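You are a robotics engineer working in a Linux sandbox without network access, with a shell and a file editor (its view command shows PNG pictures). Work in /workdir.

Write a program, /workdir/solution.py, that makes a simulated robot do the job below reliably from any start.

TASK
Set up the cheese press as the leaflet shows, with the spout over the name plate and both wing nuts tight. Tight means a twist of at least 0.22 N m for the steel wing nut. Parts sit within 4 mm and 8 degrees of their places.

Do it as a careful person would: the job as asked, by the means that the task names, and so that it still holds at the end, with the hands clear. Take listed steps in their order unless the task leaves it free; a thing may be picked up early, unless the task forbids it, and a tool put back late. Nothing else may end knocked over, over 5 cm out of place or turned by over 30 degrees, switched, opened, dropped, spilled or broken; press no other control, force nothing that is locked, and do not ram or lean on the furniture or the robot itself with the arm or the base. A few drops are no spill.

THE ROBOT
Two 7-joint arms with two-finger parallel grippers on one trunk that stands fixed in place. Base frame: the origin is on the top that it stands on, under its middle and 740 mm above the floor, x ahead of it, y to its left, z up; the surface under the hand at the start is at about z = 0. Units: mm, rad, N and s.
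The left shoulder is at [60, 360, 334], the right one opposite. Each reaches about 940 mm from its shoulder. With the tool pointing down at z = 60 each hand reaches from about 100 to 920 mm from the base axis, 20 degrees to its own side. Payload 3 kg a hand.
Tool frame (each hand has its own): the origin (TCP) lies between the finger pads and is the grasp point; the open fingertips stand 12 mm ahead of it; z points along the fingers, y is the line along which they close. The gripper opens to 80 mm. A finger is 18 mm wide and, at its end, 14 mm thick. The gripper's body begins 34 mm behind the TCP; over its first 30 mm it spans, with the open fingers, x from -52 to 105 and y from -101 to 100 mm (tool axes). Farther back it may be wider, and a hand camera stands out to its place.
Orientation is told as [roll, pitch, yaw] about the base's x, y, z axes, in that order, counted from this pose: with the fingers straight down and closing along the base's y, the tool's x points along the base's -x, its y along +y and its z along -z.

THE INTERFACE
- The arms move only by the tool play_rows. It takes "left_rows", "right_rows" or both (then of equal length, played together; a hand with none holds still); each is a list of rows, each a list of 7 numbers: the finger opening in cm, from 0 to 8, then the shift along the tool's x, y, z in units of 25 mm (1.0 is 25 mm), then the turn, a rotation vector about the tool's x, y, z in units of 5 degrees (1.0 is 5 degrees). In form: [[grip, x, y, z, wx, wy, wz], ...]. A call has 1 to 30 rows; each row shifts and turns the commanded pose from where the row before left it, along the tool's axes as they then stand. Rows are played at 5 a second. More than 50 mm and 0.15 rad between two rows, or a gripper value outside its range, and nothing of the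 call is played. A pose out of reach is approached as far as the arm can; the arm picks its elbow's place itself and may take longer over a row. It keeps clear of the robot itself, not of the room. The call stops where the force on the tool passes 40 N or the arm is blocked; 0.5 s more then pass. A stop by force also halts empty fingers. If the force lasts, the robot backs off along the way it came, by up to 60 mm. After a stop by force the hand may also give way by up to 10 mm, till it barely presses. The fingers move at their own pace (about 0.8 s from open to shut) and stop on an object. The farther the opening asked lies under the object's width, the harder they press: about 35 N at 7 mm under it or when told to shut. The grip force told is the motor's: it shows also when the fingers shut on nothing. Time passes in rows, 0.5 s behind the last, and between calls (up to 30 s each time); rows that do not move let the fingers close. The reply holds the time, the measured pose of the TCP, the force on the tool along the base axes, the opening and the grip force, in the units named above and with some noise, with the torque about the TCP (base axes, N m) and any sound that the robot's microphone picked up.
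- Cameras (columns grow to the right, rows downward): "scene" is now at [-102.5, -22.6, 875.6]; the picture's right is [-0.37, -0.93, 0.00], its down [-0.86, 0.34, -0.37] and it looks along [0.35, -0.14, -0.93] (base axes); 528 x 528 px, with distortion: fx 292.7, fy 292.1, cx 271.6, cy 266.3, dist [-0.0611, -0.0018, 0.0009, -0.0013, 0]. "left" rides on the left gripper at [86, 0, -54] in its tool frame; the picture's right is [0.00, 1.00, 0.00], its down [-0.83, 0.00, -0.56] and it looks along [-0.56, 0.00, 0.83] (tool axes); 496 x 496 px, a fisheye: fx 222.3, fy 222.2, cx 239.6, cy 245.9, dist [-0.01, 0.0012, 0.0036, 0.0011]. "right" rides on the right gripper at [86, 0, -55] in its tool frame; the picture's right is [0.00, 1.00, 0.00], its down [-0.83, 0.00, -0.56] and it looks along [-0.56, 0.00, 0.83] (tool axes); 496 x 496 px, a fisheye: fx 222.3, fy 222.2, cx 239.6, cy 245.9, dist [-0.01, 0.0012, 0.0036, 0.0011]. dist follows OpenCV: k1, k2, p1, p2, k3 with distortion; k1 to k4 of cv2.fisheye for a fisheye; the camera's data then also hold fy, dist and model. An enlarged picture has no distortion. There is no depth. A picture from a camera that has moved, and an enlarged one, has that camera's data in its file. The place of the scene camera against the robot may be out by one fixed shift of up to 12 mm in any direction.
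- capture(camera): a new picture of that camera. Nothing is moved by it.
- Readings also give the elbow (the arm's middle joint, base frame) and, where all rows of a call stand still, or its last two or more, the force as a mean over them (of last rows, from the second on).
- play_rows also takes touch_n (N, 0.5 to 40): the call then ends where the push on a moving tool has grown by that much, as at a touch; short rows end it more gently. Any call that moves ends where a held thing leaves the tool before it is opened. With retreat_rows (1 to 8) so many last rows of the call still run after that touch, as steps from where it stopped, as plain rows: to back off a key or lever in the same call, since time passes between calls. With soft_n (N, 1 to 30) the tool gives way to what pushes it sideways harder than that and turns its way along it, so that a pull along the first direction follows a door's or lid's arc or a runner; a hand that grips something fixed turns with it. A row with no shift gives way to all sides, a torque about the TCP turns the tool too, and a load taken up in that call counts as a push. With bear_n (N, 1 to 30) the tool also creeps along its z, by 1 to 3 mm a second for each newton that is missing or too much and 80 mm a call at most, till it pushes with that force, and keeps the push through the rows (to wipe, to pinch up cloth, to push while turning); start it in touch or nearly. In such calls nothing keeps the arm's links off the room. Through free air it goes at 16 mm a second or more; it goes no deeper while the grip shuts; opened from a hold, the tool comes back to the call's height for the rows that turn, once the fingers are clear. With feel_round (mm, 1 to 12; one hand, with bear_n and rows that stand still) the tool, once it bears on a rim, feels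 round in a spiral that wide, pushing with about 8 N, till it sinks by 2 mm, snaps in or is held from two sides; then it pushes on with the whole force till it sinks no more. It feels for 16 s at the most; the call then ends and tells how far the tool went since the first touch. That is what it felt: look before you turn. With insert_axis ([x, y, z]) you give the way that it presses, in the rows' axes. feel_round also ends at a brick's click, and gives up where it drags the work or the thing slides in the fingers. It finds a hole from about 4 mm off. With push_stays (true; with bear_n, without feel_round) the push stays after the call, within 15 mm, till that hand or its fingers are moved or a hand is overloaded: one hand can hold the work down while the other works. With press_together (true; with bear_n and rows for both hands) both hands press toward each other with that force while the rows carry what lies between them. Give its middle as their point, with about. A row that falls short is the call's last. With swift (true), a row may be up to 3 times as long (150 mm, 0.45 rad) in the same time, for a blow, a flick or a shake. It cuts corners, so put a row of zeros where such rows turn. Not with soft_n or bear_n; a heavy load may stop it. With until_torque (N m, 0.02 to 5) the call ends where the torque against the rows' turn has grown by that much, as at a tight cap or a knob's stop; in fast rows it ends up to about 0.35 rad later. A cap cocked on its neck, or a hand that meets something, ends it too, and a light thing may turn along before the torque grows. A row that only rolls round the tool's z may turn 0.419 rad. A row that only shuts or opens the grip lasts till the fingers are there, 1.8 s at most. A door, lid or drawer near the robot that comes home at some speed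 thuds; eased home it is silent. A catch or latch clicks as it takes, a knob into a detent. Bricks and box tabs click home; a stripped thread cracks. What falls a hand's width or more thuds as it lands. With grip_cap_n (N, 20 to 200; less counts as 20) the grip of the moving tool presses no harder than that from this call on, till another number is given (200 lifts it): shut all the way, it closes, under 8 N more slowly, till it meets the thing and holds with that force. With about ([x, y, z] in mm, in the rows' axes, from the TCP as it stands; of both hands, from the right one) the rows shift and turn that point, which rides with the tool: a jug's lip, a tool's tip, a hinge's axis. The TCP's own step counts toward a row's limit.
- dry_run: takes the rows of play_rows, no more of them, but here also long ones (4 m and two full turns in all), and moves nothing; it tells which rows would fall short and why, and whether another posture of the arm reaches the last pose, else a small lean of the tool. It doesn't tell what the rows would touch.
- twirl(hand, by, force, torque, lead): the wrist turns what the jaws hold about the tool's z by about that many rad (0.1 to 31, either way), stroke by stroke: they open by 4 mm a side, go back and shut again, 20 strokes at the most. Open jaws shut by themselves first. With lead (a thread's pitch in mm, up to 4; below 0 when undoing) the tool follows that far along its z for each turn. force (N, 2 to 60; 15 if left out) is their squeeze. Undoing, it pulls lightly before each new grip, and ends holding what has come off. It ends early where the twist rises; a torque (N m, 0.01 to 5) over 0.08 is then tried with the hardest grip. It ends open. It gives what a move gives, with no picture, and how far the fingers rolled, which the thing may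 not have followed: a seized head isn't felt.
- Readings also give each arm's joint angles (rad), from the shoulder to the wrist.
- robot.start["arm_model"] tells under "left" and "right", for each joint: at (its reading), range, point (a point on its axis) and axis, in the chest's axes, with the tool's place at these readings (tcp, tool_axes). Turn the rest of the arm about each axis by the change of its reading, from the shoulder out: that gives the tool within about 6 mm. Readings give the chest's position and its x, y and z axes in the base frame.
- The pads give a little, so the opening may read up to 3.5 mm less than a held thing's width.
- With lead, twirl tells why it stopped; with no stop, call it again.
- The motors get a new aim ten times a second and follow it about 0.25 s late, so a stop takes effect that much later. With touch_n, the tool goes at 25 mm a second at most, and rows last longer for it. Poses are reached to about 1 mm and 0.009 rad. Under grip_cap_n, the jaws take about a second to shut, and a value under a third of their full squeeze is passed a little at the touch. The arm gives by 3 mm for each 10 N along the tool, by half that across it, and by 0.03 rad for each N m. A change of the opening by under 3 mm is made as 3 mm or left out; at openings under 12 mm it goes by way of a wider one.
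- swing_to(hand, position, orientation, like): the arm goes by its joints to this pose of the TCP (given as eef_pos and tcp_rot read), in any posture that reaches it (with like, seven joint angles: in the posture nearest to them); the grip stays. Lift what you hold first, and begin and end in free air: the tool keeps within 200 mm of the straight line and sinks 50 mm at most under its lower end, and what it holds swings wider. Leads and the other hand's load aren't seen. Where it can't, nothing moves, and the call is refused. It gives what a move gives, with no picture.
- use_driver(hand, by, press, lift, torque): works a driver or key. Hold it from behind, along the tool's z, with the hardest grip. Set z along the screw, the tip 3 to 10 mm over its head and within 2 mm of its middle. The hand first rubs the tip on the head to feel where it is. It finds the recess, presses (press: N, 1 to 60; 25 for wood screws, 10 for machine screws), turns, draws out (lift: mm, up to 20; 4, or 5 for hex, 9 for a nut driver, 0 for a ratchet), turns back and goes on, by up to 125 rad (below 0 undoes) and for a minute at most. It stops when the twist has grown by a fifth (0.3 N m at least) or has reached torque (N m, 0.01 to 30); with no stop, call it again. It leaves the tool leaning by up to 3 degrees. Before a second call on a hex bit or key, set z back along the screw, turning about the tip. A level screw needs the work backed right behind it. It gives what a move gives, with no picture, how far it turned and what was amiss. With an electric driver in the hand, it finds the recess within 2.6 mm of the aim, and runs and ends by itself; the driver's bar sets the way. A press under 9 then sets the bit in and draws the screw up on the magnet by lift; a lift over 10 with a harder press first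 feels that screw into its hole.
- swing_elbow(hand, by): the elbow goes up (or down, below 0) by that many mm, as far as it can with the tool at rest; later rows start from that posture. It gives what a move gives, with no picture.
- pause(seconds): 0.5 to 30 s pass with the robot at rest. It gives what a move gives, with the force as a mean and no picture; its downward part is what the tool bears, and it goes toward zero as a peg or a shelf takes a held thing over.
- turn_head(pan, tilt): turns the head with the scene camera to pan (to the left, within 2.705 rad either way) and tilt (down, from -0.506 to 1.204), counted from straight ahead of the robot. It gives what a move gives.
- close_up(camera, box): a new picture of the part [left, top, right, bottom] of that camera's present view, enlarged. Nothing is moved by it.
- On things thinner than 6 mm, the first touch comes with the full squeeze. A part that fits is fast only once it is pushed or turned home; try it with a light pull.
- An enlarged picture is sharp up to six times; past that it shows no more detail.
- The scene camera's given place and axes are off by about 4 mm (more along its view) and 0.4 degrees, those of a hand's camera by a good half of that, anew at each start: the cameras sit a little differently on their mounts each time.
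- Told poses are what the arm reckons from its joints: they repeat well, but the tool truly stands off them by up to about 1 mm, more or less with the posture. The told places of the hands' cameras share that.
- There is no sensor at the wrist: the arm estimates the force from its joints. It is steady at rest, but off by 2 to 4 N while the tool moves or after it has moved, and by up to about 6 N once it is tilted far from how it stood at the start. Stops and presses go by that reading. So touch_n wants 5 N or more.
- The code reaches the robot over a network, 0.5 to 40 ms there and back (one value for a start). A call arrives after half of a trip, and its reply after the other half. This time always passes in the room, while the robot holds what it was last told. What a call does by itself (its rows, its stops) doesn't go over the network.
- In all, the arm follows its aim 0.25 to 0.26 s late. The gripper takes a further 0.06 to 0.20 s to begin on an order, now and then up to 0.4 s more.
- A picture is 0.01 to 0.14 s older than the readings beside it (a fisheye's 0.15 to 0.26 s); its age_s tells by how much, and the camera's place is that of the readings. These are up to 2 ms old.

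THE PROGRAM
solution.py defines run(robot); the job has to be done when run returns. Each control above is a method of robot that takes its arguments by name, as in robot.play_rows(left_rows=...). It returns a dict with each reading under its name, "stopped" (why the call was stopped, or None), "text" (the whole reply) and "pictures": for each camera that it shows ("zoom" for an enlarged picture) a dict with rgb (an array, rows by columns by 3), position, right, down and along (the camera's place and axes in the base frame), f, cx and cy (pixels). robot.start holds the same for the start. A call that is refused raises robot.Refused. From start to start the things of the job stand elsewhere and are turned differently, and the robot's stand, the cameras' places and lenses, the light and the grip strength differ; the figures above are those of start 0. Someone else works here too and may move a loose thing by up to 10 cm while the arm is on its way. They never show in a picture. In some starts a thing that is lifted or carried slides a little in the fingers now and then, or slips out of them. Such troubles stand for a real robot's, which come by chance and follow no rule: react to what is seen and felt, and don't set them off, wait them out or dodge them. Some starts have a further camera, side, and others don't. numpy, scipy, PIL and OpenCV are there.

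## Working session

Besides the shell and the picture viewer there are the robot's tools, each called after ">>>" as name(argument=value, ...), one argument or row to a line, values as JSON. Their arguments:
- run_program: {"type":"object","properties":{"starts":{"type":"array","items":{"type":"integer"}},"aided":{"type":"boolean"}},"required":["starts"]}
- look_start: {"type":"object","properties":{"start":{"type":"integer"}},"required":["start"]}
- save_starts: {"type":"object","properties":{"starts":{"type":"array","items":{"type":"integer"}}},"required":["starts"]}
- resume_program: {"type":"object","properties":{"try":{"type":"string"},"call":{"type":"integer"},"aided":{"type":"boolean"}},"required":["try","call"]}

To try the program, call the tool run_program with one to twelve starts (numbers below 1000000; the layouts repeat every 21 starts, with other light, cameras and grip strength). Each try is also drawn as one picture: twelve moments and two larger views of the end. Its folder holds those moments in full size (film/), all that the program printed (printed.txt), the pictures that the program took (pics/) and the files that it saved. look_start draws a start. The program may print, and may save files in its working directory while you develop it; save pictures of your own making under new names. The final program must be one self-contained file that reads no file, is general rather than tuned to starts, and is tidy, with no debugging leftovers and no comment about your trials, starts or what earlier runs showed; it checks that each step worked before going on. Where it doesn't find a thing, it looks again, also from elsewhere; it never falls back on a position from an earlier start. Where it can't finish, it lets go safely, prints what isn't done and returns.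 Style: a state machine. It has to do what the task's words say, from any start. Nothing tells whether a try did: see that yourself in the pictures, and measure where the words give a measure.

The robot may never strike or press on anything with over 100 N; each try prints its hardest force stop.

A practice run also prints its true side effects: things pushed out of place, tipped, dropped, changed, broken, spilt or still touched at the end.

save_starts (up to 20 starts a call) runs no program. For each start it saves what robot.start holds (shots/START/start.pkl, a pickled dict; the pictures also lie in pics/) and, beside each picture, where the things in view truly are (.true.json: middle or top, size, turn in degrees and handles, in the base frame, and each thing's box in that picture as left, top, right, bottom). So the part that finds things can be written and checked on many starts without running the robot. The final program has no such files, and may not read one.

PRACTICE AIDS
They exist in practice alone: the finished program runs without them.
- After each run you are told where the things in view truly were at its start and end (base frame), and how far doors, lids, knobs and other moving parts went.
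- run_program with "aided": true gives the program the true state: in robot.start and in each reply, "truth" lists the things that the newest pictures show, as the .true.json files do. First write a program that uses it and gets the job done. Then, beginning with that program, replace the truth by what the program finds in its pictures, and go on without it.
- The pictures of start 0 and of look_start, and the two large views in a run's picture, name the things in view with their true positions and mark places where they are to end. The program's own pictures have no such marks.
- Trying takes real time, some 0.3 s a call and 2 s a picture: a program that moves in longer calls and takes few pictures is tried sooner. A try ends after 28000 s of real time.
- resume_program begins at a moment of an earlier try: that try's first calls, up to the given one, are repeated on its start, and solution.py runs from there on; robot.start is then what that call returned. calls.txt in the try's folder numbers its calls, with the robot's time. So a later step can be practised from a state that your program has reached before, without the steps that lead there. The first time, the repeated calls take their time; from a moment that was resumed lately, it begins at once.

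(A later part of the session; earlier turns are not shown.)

```bash
cd /workdir; cat src/a_head.py src/b_kin.py
```

```text
"""Sets up the cheese press: tray, hoop, follower, pusher, beam, two springs and two wing nuts.

Units are mm, rad and N; poses are (position, rotation matrix) in the base frame.
"""
from dataclasses import dataclass

import cv2
import numpy as np
from scipy import ndimage
from scipy.optimize import least_squares
from scipy.spatial.transform import Rotation

# ---------------------------------------------------------------------------------------------
# Sizes of the parts
# ---------------------------------------------------------------------------------------------
BOARD_HALF, BOARD_TOP = (125.0, 85.0), 32.0
ROD_X, ROD_R, ROD_TOP = 88.0, 4.0, 220.0
PEG_XY = 51.0
TRAY_R, TRAY_TOP, TRAY_FLOOR, SPOUT_END = 66.0, 20.0, 4.0, 94.0
HOOP_R, HOOP_WALL, HOOP_TOP, CURD_TOP = 46.0, 3.0, 75.0, 52.0
DISC_R, DISC_TOP, KNOB_R, KNOB_TOP = 41.5, 15.0, 11.5, 35.0
PUSHER_R, PUSHER_TOP = 21.0, 52.0
BEAM_HALF, BEAM_TOP, BEAM_HOLE_R = (110.0, 17.0), 22.0, 5.0
SPRING_R, SPRING_BORE_R, SPRING_TOP = 9.0, 4.7, 32.0
BOSS_R, BOSS_TOP, WING_TIP, WING_GRIP, WING_TOP = 8.5, 11.5, 21.0, 16.5, 23.0

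UP = np.array([0.0, 0.0, 1.0])
TOOL_DOWN = np.diag([-1.0, 1.0, -1.0])


class Trouble(Exception):
    """A step did not work; the state machine decides what to try next."""


class Refusal(Trouble):
    """The robot refused a call, and nothing moved."""


# ---------------------------------------------------------------------------------------------
# Geometry
# ---------------------------------------------------------------------------------------------
def turn(axis, angle):
    return Rotation.from_rotvec(np.asarray(axis, float) * angle).as_matrix()


def yawed(angle):
    return turn(UP, angle)


def tool_down(yaw, lean=0.0):
    """Fingers down; a positive lean lifts the camera and swings the fingers toward its side."""
    return yawed(yaw) @ TOOL_DOWN @ turn((0, 1, 0), lean)


def turn_between(a, b):
    """The rotation vector from a to b, in the axes of a."""
    return Rotation.from_matrix(a.T @ b).as_rotvec()


def wrap(angle, period=2 * np.pi):
    return (angle + period / 2) % period - period / 2


def heading(vector):
    return np.arctan2(vector[1], vector[0])


def unit(vector):
    return vector / np.linalg.norm(vector, axis=-1, keepdims=True)


def at_height(point, z):
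    return np.array([point[0], point[1], z], float)


def circle(radius, z, count, x=0.0, y=0.0):
    angle = np.arange(count) * 2 * np.pi / count
    return np.column_stack([x + radius * np.cos(angle), y + radius * np.sin(angle), np.full(count, z)])


@dataclass
class Pose:
    p: np.ndarray
    R: np.ndarray

    def __matmul__(self, other):
        return Pose(self.p + self.R @ other.p, self.R @ other.R)

    def apply(self, points):
        return np.asarray(points, float) @ self.R.T + self.p

    def inverse(self):
        return Pose(-self.R.T @ self.p, self.R.T)

    def shifted(self, by):
        return Pose(self.p + by, self.R)

    @property
    def yaw(self):
        return heading(self.R[:, 0])


def flat(x, y, z=0.0, yaw=0.0):
    return Pose(np.array([x, y, z], float), yawed(yaw))


# ---------------------------------------------------------------------------------------------
# The arms: kinematics and shape (the right arm at zero readings; the left is its mirror image)
# ---------------------------------------------------------------------------------------------
SHOULDER = np.array([60.0, -360.0, 334.0])
JOINT_POINTS = np.array([[0, 0, 0], [0, 0, 0], [0, 0, 316], [82.5, 0, 316], [0, 0, 700], [0, 0, 700],
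                         [-88, 0, 807]])
JOINT_AXES = np.array([[0, 0, 1], [0, 1, 0]] * 3 + [[0, 0, 1]], float)
TCP_AT_ZERO = np.array([-88.0, 0.0, 907.0])
# Balls that fill the links: joint, centre, radius.
LINK_BALLS = np.array([
    (0, 0, -80, 0, 56), (0, 0, -30, 0, 58), (0, 0, -35, -70, 58), (0, 0, 0, -130, 58),
    (1, 0, 30, 0, 58), (1, 0, 80, 0, 56), (1, 0, 35, 70, 58), (1, 0, 0, 130, 58), (1, 0, 0, 180, 57),
    (2, 0, 0, 235, 58), (2, 40, 35, 280, 56), (2, 82, 60, 316, 56), (2, 82, 20, 316, 56),
    (3, 82, -20, 316, 56), (3, 82, -60, 316, 56), (3, 40, -35, 350, 56), (3, 0, 0, 400, 58),
    (4, 0, 0, 455, 58), (4, 0, 20, 500, 54), (4, 0, 62, 545, 42), (4, 0, 82, 590, 36),
    (4, 0, 88, 635, 38), (4, 0, 82, 700, 50), (4, 0, 35, 700, 50),
    (5, 0, -5, 700, 50), (5, -45, 0, 700, 44), (5, -88, 0, 662, 48), (5, -88, 0, 700, 47),
    (5, -88, 0, 738, 46), (6, -88, 0, 772, 47)], float)
# Balls that fill the gripper, in its tool frame: body, its edges, plugs, rear box and camera.
HAND_BALLS = np.array(
    [(0, y, z, 22) for y in np.linspace(-80, 80, 7) for z in (-56, -88)]
    + [(x, y, -42, 8) for x in (-12, 12) for y in np.linspace(-93, 93, 7)]
    + [(0, -66, -128, 23), (0, 66, -128, 23), (0, -90, -112, 15), (0, 90, -112, 15)]
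    + [(-42, y, z, 11) for y in (-7, 7) for z in (-53, -72)]
    + [(95, 0, -66, 19), (74, 0, -77, 8), (60, 0, -83, 8), (46, 0, -89, 8)], float)
# One finger: x, distance out from its pad, z, radius.
FINGER_BALLS = np.array([(-3, 7, 5, 7), (3, 7, 5, 7), (0, 8, -6, 9), (0, 13, -16, 11), (0, 16, -27, 12)], float)


class Chain:
    """Kinematics of one arm, for many postures at once."""

    def __init__(self, side, limits):
        self.mirror = np.array([1.0, 1.0 if side == "right" else -1.0, 1.0])
        self.shoulder = SHOULDER * self.mirror
        self.points = JOINT_POINTS * self.mirror + self.shoulder
        self.axes = JOINT_AXES * self.mirror * self.mirror[1]
        self.tcp = TCP_AT_ZERO * self.mirror + self.shoulder
        self.low, self.high = np.array(limits, float).T

    def links(self, q):
        rot, shift = np.tile(np.eye(3), (len(q), 1, 1)), np.zeros((len(q), 3))
        rots, shifts = [], []
        for joint, (point, axis) in enumerate(zip(self.points, self.axes)):
            skew = np.cross(np.eye(3), axis)
            angle = q[:, joint, None, None]
            step = np.eye(3) + np.sin(angle) * skew + (1 - np.cos(angle)) * (skew @ skew)
            shift = shift + np.einsum("nij,nj->ni", rot, point - step @ point)
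            rot = rot @ step
            rots.append(rot)
            shifts.append(shift)
        return np.stack(rots, 1), np.stack(shifts, 1)

    def tool(self, q):
        rots, shifts = self.links(q)
        return rots[:, 6] @ self.tcp + shifts[:, 6], rots[:, 6]

    def pose(self, q):
        p, rot = self.tool(q[None])
        return Pose(p[0], rot[0])

    def balls(self, q, carried):
        """Centres of the link balls, followed by those of the balls carried in the tool frame."""
        rots, shifts = self.links(q)
        link = LINK_BALLS[:, 0].astype(int)
        centres = LINK_BALLS[:, 1:4] * self.mirror + self.shoulder
        arm = np.einsum("nkij,kj->nki", rots[:, link], centres) + shifts[:, link]
        tool = (carried[:, :3] + self.tcp) @ rots[:, 6].transpose(0, 2, 1) + shifts[:, 6, None]
        return np.concatenate([arm, tool], 1)

    def solve(self, q, p, rot, steps):
        """Least-motion steps from the postures q toward the poses; tells which have arrived."""
        for step in range(steps + 1):
            rots, shifts = self.links(q)
            tip = rots[:, 6] @ self.tcp + shifts[:, 6]
            off = Rotation.from_matrix(rot @ rots[:, 6].transpose(0, 2, 1)).as_rotvec()
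            error = np.hstack([(p - tip) / 300, off])
            if step == steps:
                return q, np.linalg.norm(error, axis=1) < 2e-3
            axes = np.einsum("nkij,kj->nki", rots, self.axes)
            levers = tip[:, None] - np.einsum("nkij,kj->nki", rots, self.points) - shifts
            jac = np.concatenate([np.cross(axes, levers) / 300, axes], 2)
            weights = np.linalg.solve(jac.transpose(0, 2, 1) @ jac + 1e-3 * np.eye(6), error[..., None])
            change = (jac @ weights)[..., 0]
            change /= np.maximum(1, np.abs(change).max(1, keepdims=True) / 0.5)
            q = np.clip(q + change, self.low, self.high)

    def guesses(self, p, rot):
        """Postures from which to solve for each pose, and the pose that each is meant for.

        The elbow is up or swung to either side; close to the shoulder the forearm is also rolled.
        """
        wrist = (p - 207 * rot[:, :, 2] - self.shoulder) * self.mirror
        radius = np.hypot(wrist[:, 0], wrist[:, 1])
        plain = [(swing, np.nan) for swing in (0, -0.4, 0.4, -0.8, 0.8, -1.25, 1.25, -1.7, 1.7)]
        rolled = [(swing, roll) for swing in (0, -0.5, 0.5) for roll in (-2.5, -1.8, -1.0, 1.0, 1.8, 2.5)]
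        index, swing, roll = np.array([(k, *seed) for k in range(len(p))
                                       for seed in (plain + rolled if radius[k] < 400 else plain)]).T
        index, free = index.astype(int), np.isnan(roll)
        q = np.zeros((len(index), 7))
        q[:, 0] = np.arctan2(wrist[index, 1], wrist[index, 0]) + swing
        q[:, 0] -= np.where(free, 0, np.arctan2(88 * np.sin(roll), radius[index] - 88 * np.cos(roll)))
        q[:, 1] = np.where(free, (radius[index] - 480) / 330, 0.1)
        q[:, 2] = -swing
        q[:, 3] = np.where(free, np.clip(2.35 - 1.3 * q[:, 1], 0.8, 2.9), 2.9)
        q = np.clip(q, self.low, self.high)
        mirror = np.diag(self.mirror)
        rest = mirror @ self.links(q)[0][:, 3].transpose(0, 2, 1) @ rot[index] @ mirror
        q[:, 4] = np.where(free, np.arctan2(rest[:, 1, 2], rest[:, 0, 2]), roll)
        q[:, 4] -= np.where(free & (np.abs(q[:, 4]) > 2.0) & (rest[:, 2, 2] > 0.75), np.pi * np.sign(q[:, 4]), 0)
        rest = Rotation.from_rotvec(-q[:, 4, None] * UP).as_matrix() @ rest
        q[:, 5] = np.arctan2(rest[:, 0, 2], rest[:, 2, 2])
        middle = (self.low[6] + self.high[6]) / 2
        q[:, 6] = middle + wrap(np.arctan2(rest[:, 1, 0], rest[:, 1, 1]) - middle)
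        return np.clip(q, self.low, self.high), index

    def follow(self, q, p, rot, count):
        """The postures that straight rows from q to the poses pass through, and which get there."""
        start, start_rot = self.tool(q)
        spin = Rotation.from_matrix(start_rot.transpose(0, 2, 1) @ rot).as_rotvec()
        path, reached = [q], np.ones(len(q), bool)
        for part in np.arange(1, count + 1) / count:
            aim = start_rot @ Rotation.from_rotvec(spin * part).as_matrix()
            q, there = self.solve(q, start + (p - start) * part, aim, 3)
            path.append(q)
            reached &= there
        return np.stack(path, 1), reached

    def slack(self, q):
        """How far each posture is from a joint's end or from the stretched arm."""
        return np.minimum(np.minimum(q - self.low, self.high - q).min(-1), q[..., 3] - 0.62)


def prism(x, y, z0, z1, radius, half=(0.0, 0.0), yaw=0.0):
    """An upright solid whose plan is a rectangle grown by the radius."""
    return (x, y, yaw, half[0], half[1], radius, z0, z1)


def prism_distance(points, prisms):
    """Distance from each point to the nearest of the prisms."""
    nearest = np.full(points.shape[:-1], 1e3, np.float32)
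    x, y, z = np.moveaxis(points.astype(np.float32), -1, 0)
    for cx, cy, yaw, hx, hy, radius, z0, z1 in np.array(prisms, np.float32).reshape(-1, 8):
        close = (z < z1 + 110) & (np.abs(x - cx) < hx + hy + radius + 110) & (np.abs(y - cy) < hx + hy + radius + 110)
        dx, dy, dz = x[close] - cx, y[close] - cy, np.maximum(z0 - z[close], z[close] - z1)
        u = np.abs(dx * np.cos(yaw) + dy * np.sin(yaw)) - hx
        v = np.abs(dy * np.cos(yaw) - dx * np.sin(yaw)) - hy
        side = np.hypot(np.maximum(u, 0), np.maximum(v, 0)) + np.minimum(np.maximum(u, v), 0) - radius
        distance = np.hypot(np.maximum(side, 0), np.maximum(dz, 0)) + np.minimum(np.maximum(side, dz), 0)
        nearest[close] = np.minimum(nearest[close], distance)
    return nearest
```

```bash
cd /workdir; cat src/c_hand.py src/d_plan.py
```

```text
# ---------------------------------------------------------------------------------------------
# Talking to the robot
# ---------------------------------------------------------------------------------------------
class Link:
    """Calls the robot and keeps its newest readings."""

    def __init__(self, robot):
        self.robot = robot
        self.readings = robot.start

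    def call(self, name, **arguments):
        try:
            reply = getattr(self.robot, name)(**arguments)
        except self.robot.Refused as refusal:
            raise Refusal(f"{name} was refused: {refusal}") from None
        if "left_eef_pos" in reply:
            self.readings = reply
        return reply


class Hand:
    """One arm with its gripper."""

    def __init__(self, link, side):
        self.link, self.side = link, side
        self.chain = Chain(side, link.readings["arm_model"][side]["range"])
        self.opening = 80.0
        self.load = np.zeros((0, 4))
        self.load_tilt = np.pi
        self.aim = self.pose

    def read(self, name):
        return np.array(self.link.readings[f"{self.side}_{name}"], float)

    @property
    def pose(self):
        return Pose(self.read("eef_pos"), Rotation.from_euler("xyz", self.read("tcp_rot")).as_matrix() @ TOOL_DOWN)

    @property
    def q(self):
        return self.read("joint angles")

    @property
    def gap(self):
        return float(self.read("finger_gap"))

    def row(self, shift=(0, 0, 0), spin=(0, 0, 0)):
        return [self.opening / 10, *(float(s) / 25 for s in shift), *(float(np.degrees(s)) / 5 for s in spin)]

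    def play(self, rows, **options):
        """Plays the rows, and keeps track of the commanded pose from which the next ones count."""
        for first in range(0, len(rows), 30):
            batch = rows[first:first + 30]
            reply = self.link.call("play_rows", **{f"{self.side}_rows": batch}, **options)
            if reply["stopped"] or "out of reach" in reply["text"] or "bear_n" in options:
                self.aim = self.pose
                break
            for row in batch:
                self.aim = self.aim @ Pose(np.array(row[1:4]) * 25, turn(row[4:], np.radians(5)))
        return reply

    def rows_to(self, goal, step, swivel=0.13):
        """Rows along the straight way to the goal; fast ones begin and end at half the pace."""
        shift, spin = goal.p - self.aim.p, turn_between(self.aim.R, goal.R)
        count = int(np.ceil(max(np.linalg.norm(shift) / step, np.linalg.norm(spin) / swivel, 1)))
        parts = np.array([0.5] + [1.0] * (count - 1) + [0.5] if count > 1 and step > 6 else [1.0] * count) / count
        rows, rot = [], self.aim.R
        for part in parts:
            rows.append(self.row(rot.T @ shift * part, spin * part))
            rot = rot @ turn(spin, part)
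        return rows

    def move(self, goal, step=30.0):
        """Goes straight to the goal through free air."""
        reply = self.play(self.rows_to(goal, step))
        if reply["stopped"]:
            raise Trouble(f"the {self.side} arm was stopped: {reply['stopped']}")
        if "out of reach" in reply["text"]:
            raise Trouble(f"the {self.side} arm fell short of its aim")

    def settle(self, goal, within=0.4, step=30.0):
        """Goes to the goal and takes out what is left over."""
        self.move(goal, step)
        for _ in range(2):
            off, twist = goal.p - self.pose.p, turn_between(self.pose.R, goal.R)
            if np.linalg.norm(off) < within and np.linalg.norm(twist) < 0.012:
                break
            self.move(self.aim @ Pose(self.aim.R.T @ off * 0.8, turn(twist, 0.6)))

    def feel(self, shift, force=6.0, step=5.0):
        """Shifts the tool slowly; tells whether something was touched on the way."""
        return bool(self.play(self.rows_to(self.aim.shifted(shift), step), touch_n=force)["stopped"])

    def jaws(self, opening, **options):
        self.opening = float(np.clip(opening, 0, 80))
        self.play([self.row()], **options)
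        return self.gap

    def swing(self, q):
        goal = self.chain.pose(q)
        angles = Rotation.from_matrix(goal.R @ TOOL_DOWN).as_euler("xyz")
        reply = self.link.call("swing_to", hand=self.side, position=goal.p.tolist(), orientation=angles.tolist(),
                               like=q.tolist())
        self.aim = self.pose if reply["stopped"] else goal
        if reply["stopped"]:
            raise Trouble(f"the {self.side} arm was stopped: {reply['stopped']}")


# ---------------------------------------------------------------------------------------------
# Planning: postures and ways that keep clear of the room
# ---------------------------------------------------------------------------------------------
PARK = np.array([0.0, -0.35, 0.0, 1.45, 0.0, 2.04, 0.0])
LEAST_CLEARANCE = 3.0
ROBOT_SOLIDS = [prism(0, 0, 0, 1000, 38), prism(5, 0, 0, 140, 62), prism(-70, 0, 790, 1000, 100),
                prism(20, 360, 0, 140, 65, (50, 30)), prism(20, -360, 0, 140, 65, (50, 30)),
                prism(60, 360, 0, 200, 60), prism(60, -360, 0, 200, 60)]


@dataclass
class Reach:
    """A posture from which one of the asked ways can be played as straight rows."""
    cost: float
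    index: int
    entry: np.ndarray
    key: np.ndarray
    clearance: float


class Planner:
    def __init__(self, hands):
        self.hands = hands
        self.solids = {}
        self.random = np.random.default_rng(0)

    def other(self, hand):
        return next(h for h in self.hands if h is not hand)

    def clearance(self, hand, q, gap, load, touches=(), other=None):
        """The least room round the arm in each posture. Fingers and load may meet the things in touches."""
        fingers = np.vstack([FINGER_BALLS + (0, gap / 2, 0, 0)] * 2)
        fingers[len(FINGER_BALLS):, 1] *= -1
        carried = np.vstack([HAND_BALLS, fingers, load])
        centres = hand.chain.balls(q, carried)
        radii = np.r_[LINK_BALLS[:, 4], carried[:, 3]]
        links, body = len(LINK_BALLS), len(LINK_BALLS) + len(HAND_BALLS)
        joint = LINK_BALLS[:, 0]
        margin = np.r_[np.where(joint < 5, 12.0, 5.0), np.zeros(len(carried))]

        firm = [solid for name, solids in self.solids.items() if name not in touches for solid in solids]
        room = prism_distance(centres, firm)
        room[:, :body] = np.minimum(room[:, :body], prism_distance(
            centres[:, :body], [solid for name in touches for solid in self.solids.get(name, ())]))
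        above = slice(0, body if "table" in touches else None)
        room[:, above] = np.minimum(room[:, above], centres[:, above, 2])

        mate = self.other(hand)
        mate_hand = np.array([(0, -55, -75, 62), (0, 55, -75, 62), (80, 0, -70, 35), (0, 0, -15, 55)], float)
        mate_centres = mate.chain.balls((mate.q if other is None else other)[None], mate_hand)[0]
        mate_solids = [prism(*c[:2], c[2] - r, c[2] + r, r)
                       for c, r in zip(mate_centres, np.r_[LINK_BALLS[:, 4], mate_hand[:, 3]])]
        moving = slice(int((joint < 1).sum()), None)
        free = slice(int((joint < 2).sum()), None)
        room[:, moving] = np.minimum(room[:, moving], prism_distance(centres[:, moving], mate_solids) - 15)
        room[:, free] = np.minimum(room[:, free], prism_distance(centres[:, free], ROBOT_SOLIDS) - 6)
        least = (room - radii - margin).min(1)

        wrist, trunk, forearm = links - 8, int((joint < 2).sum()), int((joint < 5).sum())
        for far, near, bonus in ((slice(wrist, None), slice(0, trunk), -8), (slice(links, None), slice(trunk, forearm), 5)):
            a, b = centres[:, far].astype(np.float32), centres[:, near].astype(np.float32)
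            square = (a * a).sum(2)[:, :, None] + (b * b).sum(2)[:, None] - 2 * a @ b.transpose(0, 2, 1)
            apart = np.sqrt(np.maximum(square, 0)) - radii[far, None] - radii[near]
            least = np.minimum(least, apart.min((1, 2)) + bonus)
        return least

    def reaches(self, hand, ways, gap, load=np.zeros((0, 4)), touches=(), costs=None, other=None):
        """Ranks postures for the ways. Each way lists poses from its innermost one out to its entry."""
        chain = hand.chain
        p = np.array([[pose.p for pose in way] for way in ways])
        rot = np.array([[pose.R for pose in way] for way in ways])
        q, index = chain.guesses(p[:, 0], rot[:, 0])
        q, good = chain.solve(q, p[index, 0], rot[index, 0], 14)
        good &= chain.slack(q) > 0.04
        q, index = q[good], index[good]
        if len(q):
            good = self.clearance(hand, q, gap, load, touches, other) > LEAST_CLEARANCE
            q, index = q[good], index[good]
        path = q[:, None]
        for leg in range(1, p.shape[1]):
            if not len(path):
                break
            length = np.linalg.norm(p[:, leg] - p[:, leg - 1], axis=1).max() / 30
            angle = np.linalg.norm(turn_between(rot[0, leg - 1], rot[0, leg])) / 0.2
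            more, good = chain.follow(path[:, -1], p[index, leg], rot[index, leg], int(max(length, angle)) + 1)
            good &= chain.slack(more).min(1) > 0.04
            path, index = np.concatenate([path, more[:, 1:]], 1)[good], index[good]
        if not len(path):
            return []
        room = self.clearance(hand, path.reshape(-1, 7), gap, load, touches, other).reshape(len(path), -1).min(1)
        key, entry = path[:, 0], path[:, -1]
        cost = (np.maximum(0, 28 - room) ** 2 / 120 + 25 * np.maximum(0, 0.35 - chain.slack(path).min(1)) ** 2
                + 0.35 * key[:, 2] ** 2 + 0.2 * key[:, 4] ** 2 + 0.08 * np.abs(entry - hand.q).sum(1))
        if costs is not None:
            cost += np.asarray(costs)[index]
        return [Reach(cost[k], index[k], entry[k], key[k], room[k]) for k in np.argsort(cost) if room[k] > LEAST_CLEARANCE]

    def route(self, hand, goal):
        """Postures that lead from the present one to the goal by straight moves of the joints, or None."""
        chain, ends = hand.chain, np.array([hand.q, goal])
        end_p, end_rot = chain.tool(ends)
        end_room = self.clearance(hand, ends, hand.gap, hand.load) - 2
        steepest = np.cos(np.arccos(-end_rot[:, 2, 2].max()) + hand.load_tilt) if len(hand.load) else -1.0

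        def free(q, room):
            p, rot = chain.tool(q)
            need = (end_room + 0.15 * np.linalg.norm(p[:, None] - end_p, axis=2)).min(1)
            clear = self.clearance(hand, q, hand.gap, hand.load) >= np.minimum(need, room)
            return clear & (-rot[:, 2, 2] >= steepest) & (p[:, 2] > end_p[:, 2].min() - 25)

        def free_legs(starts, stops, room):
            starts, stops = np.broadcast_arrays(np.atleast_2d(starts), np.atleast_2d(stops))
            good = np.ones(len(starts), bool)
            for step in (0.3, 0.03):
                legs = [np.linspace(a, b, int(np.abs(b - a).max() / step) + 2) for a, b in zip(starts[good], stops[good])]
                if legs:
                    firsts = np.cumsum([0] + [len(leg) for leg in legs[:-1]])
                    good[good] = np.logical_and.reduceat(free(np.vstack(legs), room), firsts)
            return good

        def length(a, b):
            return np.linalg.norm((a - b) * (1, 1, 1, 1, 0.5, 0.5, 0.2), axis=-1)

        if free_legs(*ends, 20)[0]:
            return list(ends)
        rises = np.tile([60.0, 140, 220, 300, 380], 2)[:, None] * UP
        lifted = chain.follow(ends.repeat(5, 0), end_p.repeat(5, 0) + rises, end_rot.repeat(5, 0), 6)[0][:, -1]
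        for room, count, spread in ((20, 12, 0.15), (18, 70, 0.3), (10, 140, 0.5), (5, 240, 0.7)):
            first, last = lifted[self.random.integers(0, 5, count)], lifted[self.random.integers(5, 10, count)]
            vias = first + (last - first) * self.random.random((count, 1)) + self.random.normal(0, spread, (count, 7))
            if len(hand.load):
                p, rot = chain.tool(vias)
                vias = chain.solve(vias, p, np.array([tool_down(heading(-r[:, 0])) for r in rot]), 3)[0]
            vias = np.vstack([lifted, np.clip(vias, chain.low + 0.1, chain.high - 0.1)])
            vias = vias[free(vias, room)]
            if not len(vias):
                continue
            near, far = free_legs(ends[0], vias, room), free_legs(vias, goal, room)
            pairs = np.array([(a, b) for a in np.flatnonzero(near) for b in np.flatnonzero(far)], int).reshape(-1, 2)
            a, b = vias[pairs[:, 0]], vias[pairs[:, 1]]
            order = np.argsort(length(ends[0], a) + length(a, b) + length(b, goal) + 0.5 * (pairs[:, 0] != pairs[:, 1]))
            for batch in np.array_split(order[:160], 8):
                for k in batch[free_legs(a[batch], b[batch], room)]:
                    return [ends[0], a[k], b[k], goal]
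        return None

    def leg(self, hand, goal, halvings=3):
        """Swings along a checked leg, in halves where it bows or is refused; tells whether the arm kept to it."""
        p = hand.chain.tool(np.linspace(hand.q, goal, 13))[0]
        bow = np.linalg.norm(p - np.linspace(p[0], p[-1], 13), axis=1).max()
        if not halvings or (bow < 130 and min(p[0, 2], p[-1, 2]) - p[:, 2].min() < 30):
            try:
                hand.swing(goal)
                return np.abs(hand.q - goal).max() < 0.35
            except Refusal:
                if not halvings:
                    hand.move(hand.chain.pose(goal))
                    return np.abs(hand.q - goal).max() < 0.35
        return self.leg(hand, (hand.q + goal) / 2, halvings - 1) and self.leg(hand, goal, halvings - 1)

    def travel(self, hand, goal):
        """Takes the arm to the posture, planning anew where it strays."""
        for _ in range(3):
            way = self.route(hand, goal)
            if way is None:
                break
            if all(self.leg(hand, b) for a, b in zip(way, way[1:]) if np.abs(a - b).max() > 0.01):
                return
        raise Refusal(f"no free way for the {hand.side} arm")

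    def enter(self, hand, reaches):
        """Takes the arm to the entry of the best reach that it can get to."""
        for reach in reaches[:5]:
            try:
                self.travel(hand, reach.entry)
                return reach
            except Refusal:
                continue
        raise Refusal(f"the {hand.side} arm cannot get there")

    def park(self, hand):
        if np.abs(hand.q - PARK).max() > 0.1:
            self.travel(hand, PARK)
```

```bash
cd /workdir; cat dev/aid.py dev/exp.py dev/e3.py
```

```text
import time as _time
np.set_printoptions(precision=2,suppress=True,linewidth=200)
_call=Link.call
_N=[0]
def _logged(self,name,**kw):
    t=_time.time(); _N[0]+=1
    try: r=_call(self,name,**kw)
    except Trouble as e:
        print('  #%d'%_N[0],name,'REFUSED',e,kw if name=='swing_to' else ''); raise
    if 'truth' in r and r['truth']: self.truth=r['truth']
    h=kw.get('hand') or ('left' if 'left_rows' in kw else 'right' if 'right_rows' in kw else None)
    if h and h+'_eef_pos' in r:
        ex=[l[:230] for l in r['text'].split('\n') if not l.startswith(('xx','left_','right_','chest','head','time','left joints','right joints'))]
        opt={k:v for k,v in kw.items() if k not in('left_rows','right_rows','hand','position','orientation','like')}
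        print('  #%d %s %s t%.1f p%s r%s F%s T%s g%.1f/%.0f'%(_N[0],name[:5],h[0],r['time'],r[h+'_eef_pos'],r[h+'_tcp_rot'],r[h+'_wrist_force'],r[h+'_wrist_torque'],r[h+'_finger_gap'],r[h+'_grasp_force']),opt or '',ex or '', 'qerr %.2f'%np.abs(np.array(r[h+'_joint angles'])-kw['like']).max() if 'like' in kw else '',np.array(r[h+'_joint angles']) if 'like' in kw else '')
    return r
Link.call=_logged
def true_things(truth,name): return [t for t in truth if t['name']==name]
def true_solids(truth):
    S={}
    for i,t in enumerate(truth):
        x,y,_=t['centre']; a=np.radians(t['yaw']); sx,sy,sz=t['size']; z0,z1=t['foot_top_z']; n=t['name']
        F=flat(x,y,0,a)
        if n=='press base':
            S['board']=[prism(x,y,0,BOARD_TOP,0,BOARD_HALF,a)]
            S['rods']=[prism(*F.apply([s*ROD_X,0,0])[:2],0,ROD_TOP,ROD_R+1) for s in(-1,1)]
        elif n=='cheese press leaflet':
            S[n]=[prism(*F.apply([0,(v-96)/2+48,0])[:2],0,h,5,(210,(96-v)/2),a) for v,h in((-96,55),(-64,110),(-32,165),(0,215),(32,265))]
        elif n in('canning jar','curd hoop','follower disc','pusher block','press spring'):
            S[n+str(i)]=[prism(x,y,z0,z1,sx/2+1)]
        elif n=='steel wing nut': S[n+str(i)]=[prism(x,y,z0,z1,1,(21,11.5),a)]
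        else: S[n+str(i)]=[prism(x,y,z0,z1,1,(sx/2,sy/2),a)]
    S['walls']=[prism(1275,0,0,2000,0,(500,2000)),prism(0,1640,0,2000,0,(2000,1000))]
    return S
def key_of(S,name,p):
    return min((k for k in S if k.startswith(name)),key=lambda k:np.hypot(S[k][0][0]-p[0],S[k][0][1]-p[1]))
def proj(pic,P):
    d=np.array(P,float)-pic['position']
    x,y,z=d@pic['right'],d@pic['down'],d@pic['along']
    if pic.get('model')=='fisheye':
        r=np.hypot(x,y)+1e-9; th=np.arctan2(r,z); return pic['cx']+pic['f']*th*x/r, pic['cy']+pic['f']*th*y/r
    return pic['cx']+pic['f']*x/z, pic['cy']+pic['f']*y/z
def snap(link,cam,P=None,half=42,full=False):
    pic=link.call('capture',camera=cam)['pictures'][cam]
    if P is not None:
        u,v=proj(pic,P); link.call('close_up',camera=cam,box=[int(u-half),int(v-half),int(u+half),int(v+half)])
def guard(seconds):
    import threading,os,sys
    def stop():
        print('GUARD: out of real time',flush=True)
        import faulthandler; faulthandler.dump_traceback(file=sys.stdout); sys.stdout.flush(); os._exit(3)
    t=threading.Timer(seconds,stop); t.daemon=True; t.start()
def setup(robot,seconds=600):
    if seconds: guard(seconds)
    link=Link(robot); link.truth=robot.start.get('truth')
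    if 'arm_model' not in link.readings:
        link.readings=dict(link.readings,arm_model={h:{'range':[[-2.86234, 2.86234], [-1.72788, 1.72788], [-2.86234, 2.86234], [0.10472, 3.03687], [-2.86234, 2.86234], [-0.57596, 3.12414], [-3.64774, 2.07694]]} for h in('left','right')})
    L,R=Hand(link,'left'),Hand(link,'right')
    for h in(L,R): h.opening=0. if h.read('grasp_force')>5 else h.gap
    return link,L,R,Planner([L,R])
Y=np.arange(24)*np.pi/12
def choose(pl,hands,G,picks,puts,gap,key,touch,hover,pen):
    out=[]
    for h in hands:
        W=[(i,P@g) for i,g in enumerate(G) for P in picks]; V=[(i,P@g) for i,g in enumerate(G) for P in puts]
        a=pl.reaches(h,[[w,w.shifted(UP*90)] for i,w in W],gap,touches=(key,'table'),other=PARK); b=pl.reaches(h,[[w,w.shifted(UP*hover)] for i,w in V],gap,touches=touch,other=PARK)
        A={};Bb={}
        for r in a: A.setdefault(W[r.index][0],r)
        for r in b: Bb.setdefault(V[r.index][0],r)
        out+=[(A[i].cost+Bb[i].cost+pen[i],h,G[i],A[i],W[A[i].index][1],Bb[i],V[Bb[i].index][1]) for i in A if i in Bb]
    return min(out,key=lambda o:o[0])
def tt(link,name): return [(t['centre'],t['yaw'],t['tilt'],t['foot_top_z']) for t in true_things(link.truth,name)]
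def transfer(link,pl,name,P,G,pen,picks,puts,gap,touch,hover,load,zoom,depth=6):
    S=pl.solids; key=key_of(S,name,P.p)
    for _ in range(3):
        c,h,g,ra,w,rb,v=choose(pl,pl.hands,G,picks,puts,gap,key,touch,hover,pen); print('==',name,h.side,c,g.p,ra.key,ra.clearance,rb.key,rb.clearance)
        pl.park(pl.other(h)); h.jaws(gap); pl.enter(h,[ra]); snap(link,h.side)
        t=min(true_things(link.truth,name),key=lambda t:np.hypot(*(t['centre'][:2]-P.p[:2])))
        N=flat(*t['centre'][:2],0,np.radians(t['yaw']))@flat(0,14 if name=='drip tray' else 0)
        if np.linalg.norm(N.p-P.p)<2: break
        print('MOVED',N.p-P.p); picks=[N@P.inverse()@k for k in picks]; P=N
    h.settle(w.shifted(UP*15)); h.feel(UP*-15); h.jaws(0); del S[key]
    h.move(w.shifted(UP*90),15); snap(link,h.side,h.pose.p,zoom); print(tt(link,name),'expect',(h.pose@g.inverse()).p)
    h.load=np.column_stack([g.inverse().apply(load[:,:3]),load[:,3]])
    h.load_tilt=.35 if name in('drip tray','curd hoop') else .9
    pl.enter(h,[rb]); h.settle(v.shifted(UP*min(hover,{'press beam':62,'press spring':60,'pusher block':28,'follower disc':30}.get(name,20))))
    snap(link,h.side,h.pose.p,zoom); print(tt(link,name),'expect',(h.pose@g.inverse()).p)
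    h.feel(UP*(v.p[2]-depth-h.aim.p[2])); print('contact at',(h.pose@g.inverse()).p); h.play([h.row()]*3)
    h.jaws(gap); h.load=np.zeros((0,4)); h.move(v.shifted(UP*hover)); snap(link,h.side); print(tt(link,name),'goal',(v@g.inverse()).p)
def balls(pts,r): return np.column_stack([pts,np.full(len(pts),r)])
def run(robot):
    link,L,R,pl=setup(robot); T=robot.start['truth']; pl.solids=S=true_solids(T)
    pl.park(L); pl.park(R)
    b=true_things(T,'press base')[0]; B=flat(*b['centre'][:2],0,np.radians(b['yaw']))
    def at(name,k=0,off=0):
        t=true_things(T,name)[k]; return flat(*t['centre'][:2],0,np.radians(t['yaw']))@flat(0,off)
    sym=lambda P:[P@flat(0,0,0,a) for a in Y]
    P=at('drip tray',0,14)
    G=[Pose(np.array([65*np.cos(a),65*np.sin(a),22.]),tool_down(a+f)) for a in np.radians(np.r_[-65:246:15]) for f in(np.pi/2,-np.pi/2)]
    transfer(link,pl,'drip tray',P,G,[0]*len(G),[P],[B@flat(0,0,32)],16,('board',),230,balls(circle(50,10,8),18),100)
    P=at('curd hoop')
    transfer(link,pl,'curd hoop',P,[Pose(np.array([0,44.5,70.]),tool_down(f)) for f in(0,np.pi)],[0,0],sym(P),sym(B@flat(0,0,36)),16,('board',),230,balls(np.vstack([circle(30,15,6),circle(30,55,6)]),18),100)
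    S['stack']=[prism(*B.p[:2],0,52,67),prism(*B.p[:2],0,111,47)]
    P=at('follower disc')
    transfer(link,pl,'follower disc',P,[Pose(UP*30,tool_down(0,l)) for l in(0,.3)],[0,1],sym(P),sym(B@flat(0,0,84)),45,('stack',),170,balls(circle(30,10,6),14),90,3)
    P=at('pusher block')
    transfer(link,pl,'pusher block',P,[Pose(UP*42,tool_down(0,l)) for l in(0,.3)],[0,1],sym(P),sym(B@flat(0,0,96)),70,('stack',),150,balls(np.array([[0,0,18.]]),25),70,3)
    P=at('press beam')
    transfer(link,pl,'press beam',P,[Pose(UP*17,tool_down(f,.3)) for f in(0,np.pi)],[0,0],[P],[B@flat(0,0,148,a) for a in(0,np.pi)],60,(),100,balls(np.array([[x,0,11.] for x in range(-96,97,24)]),19),120,3)
    S['beam']=[prism(*B.p[:2],100,174,1,BEAM_HALF,B.yaw)]
    for k,x in((0,-88),(1,88)):
        P=at('press spring',k)
        transfer(link,pl,'press spring',P,[Pose(UP*29,tool_down(0,l)) for l in(0,.3)],[0,1],sym(P),sym(B@flat(x,0,170)),40,('rods','beam'),85,balls(np.array([[0,0,9.]]),11),50,-1)
    pl.park(L); pl.park(R); snap(link,'scene',B.p+UP*100,50)
```

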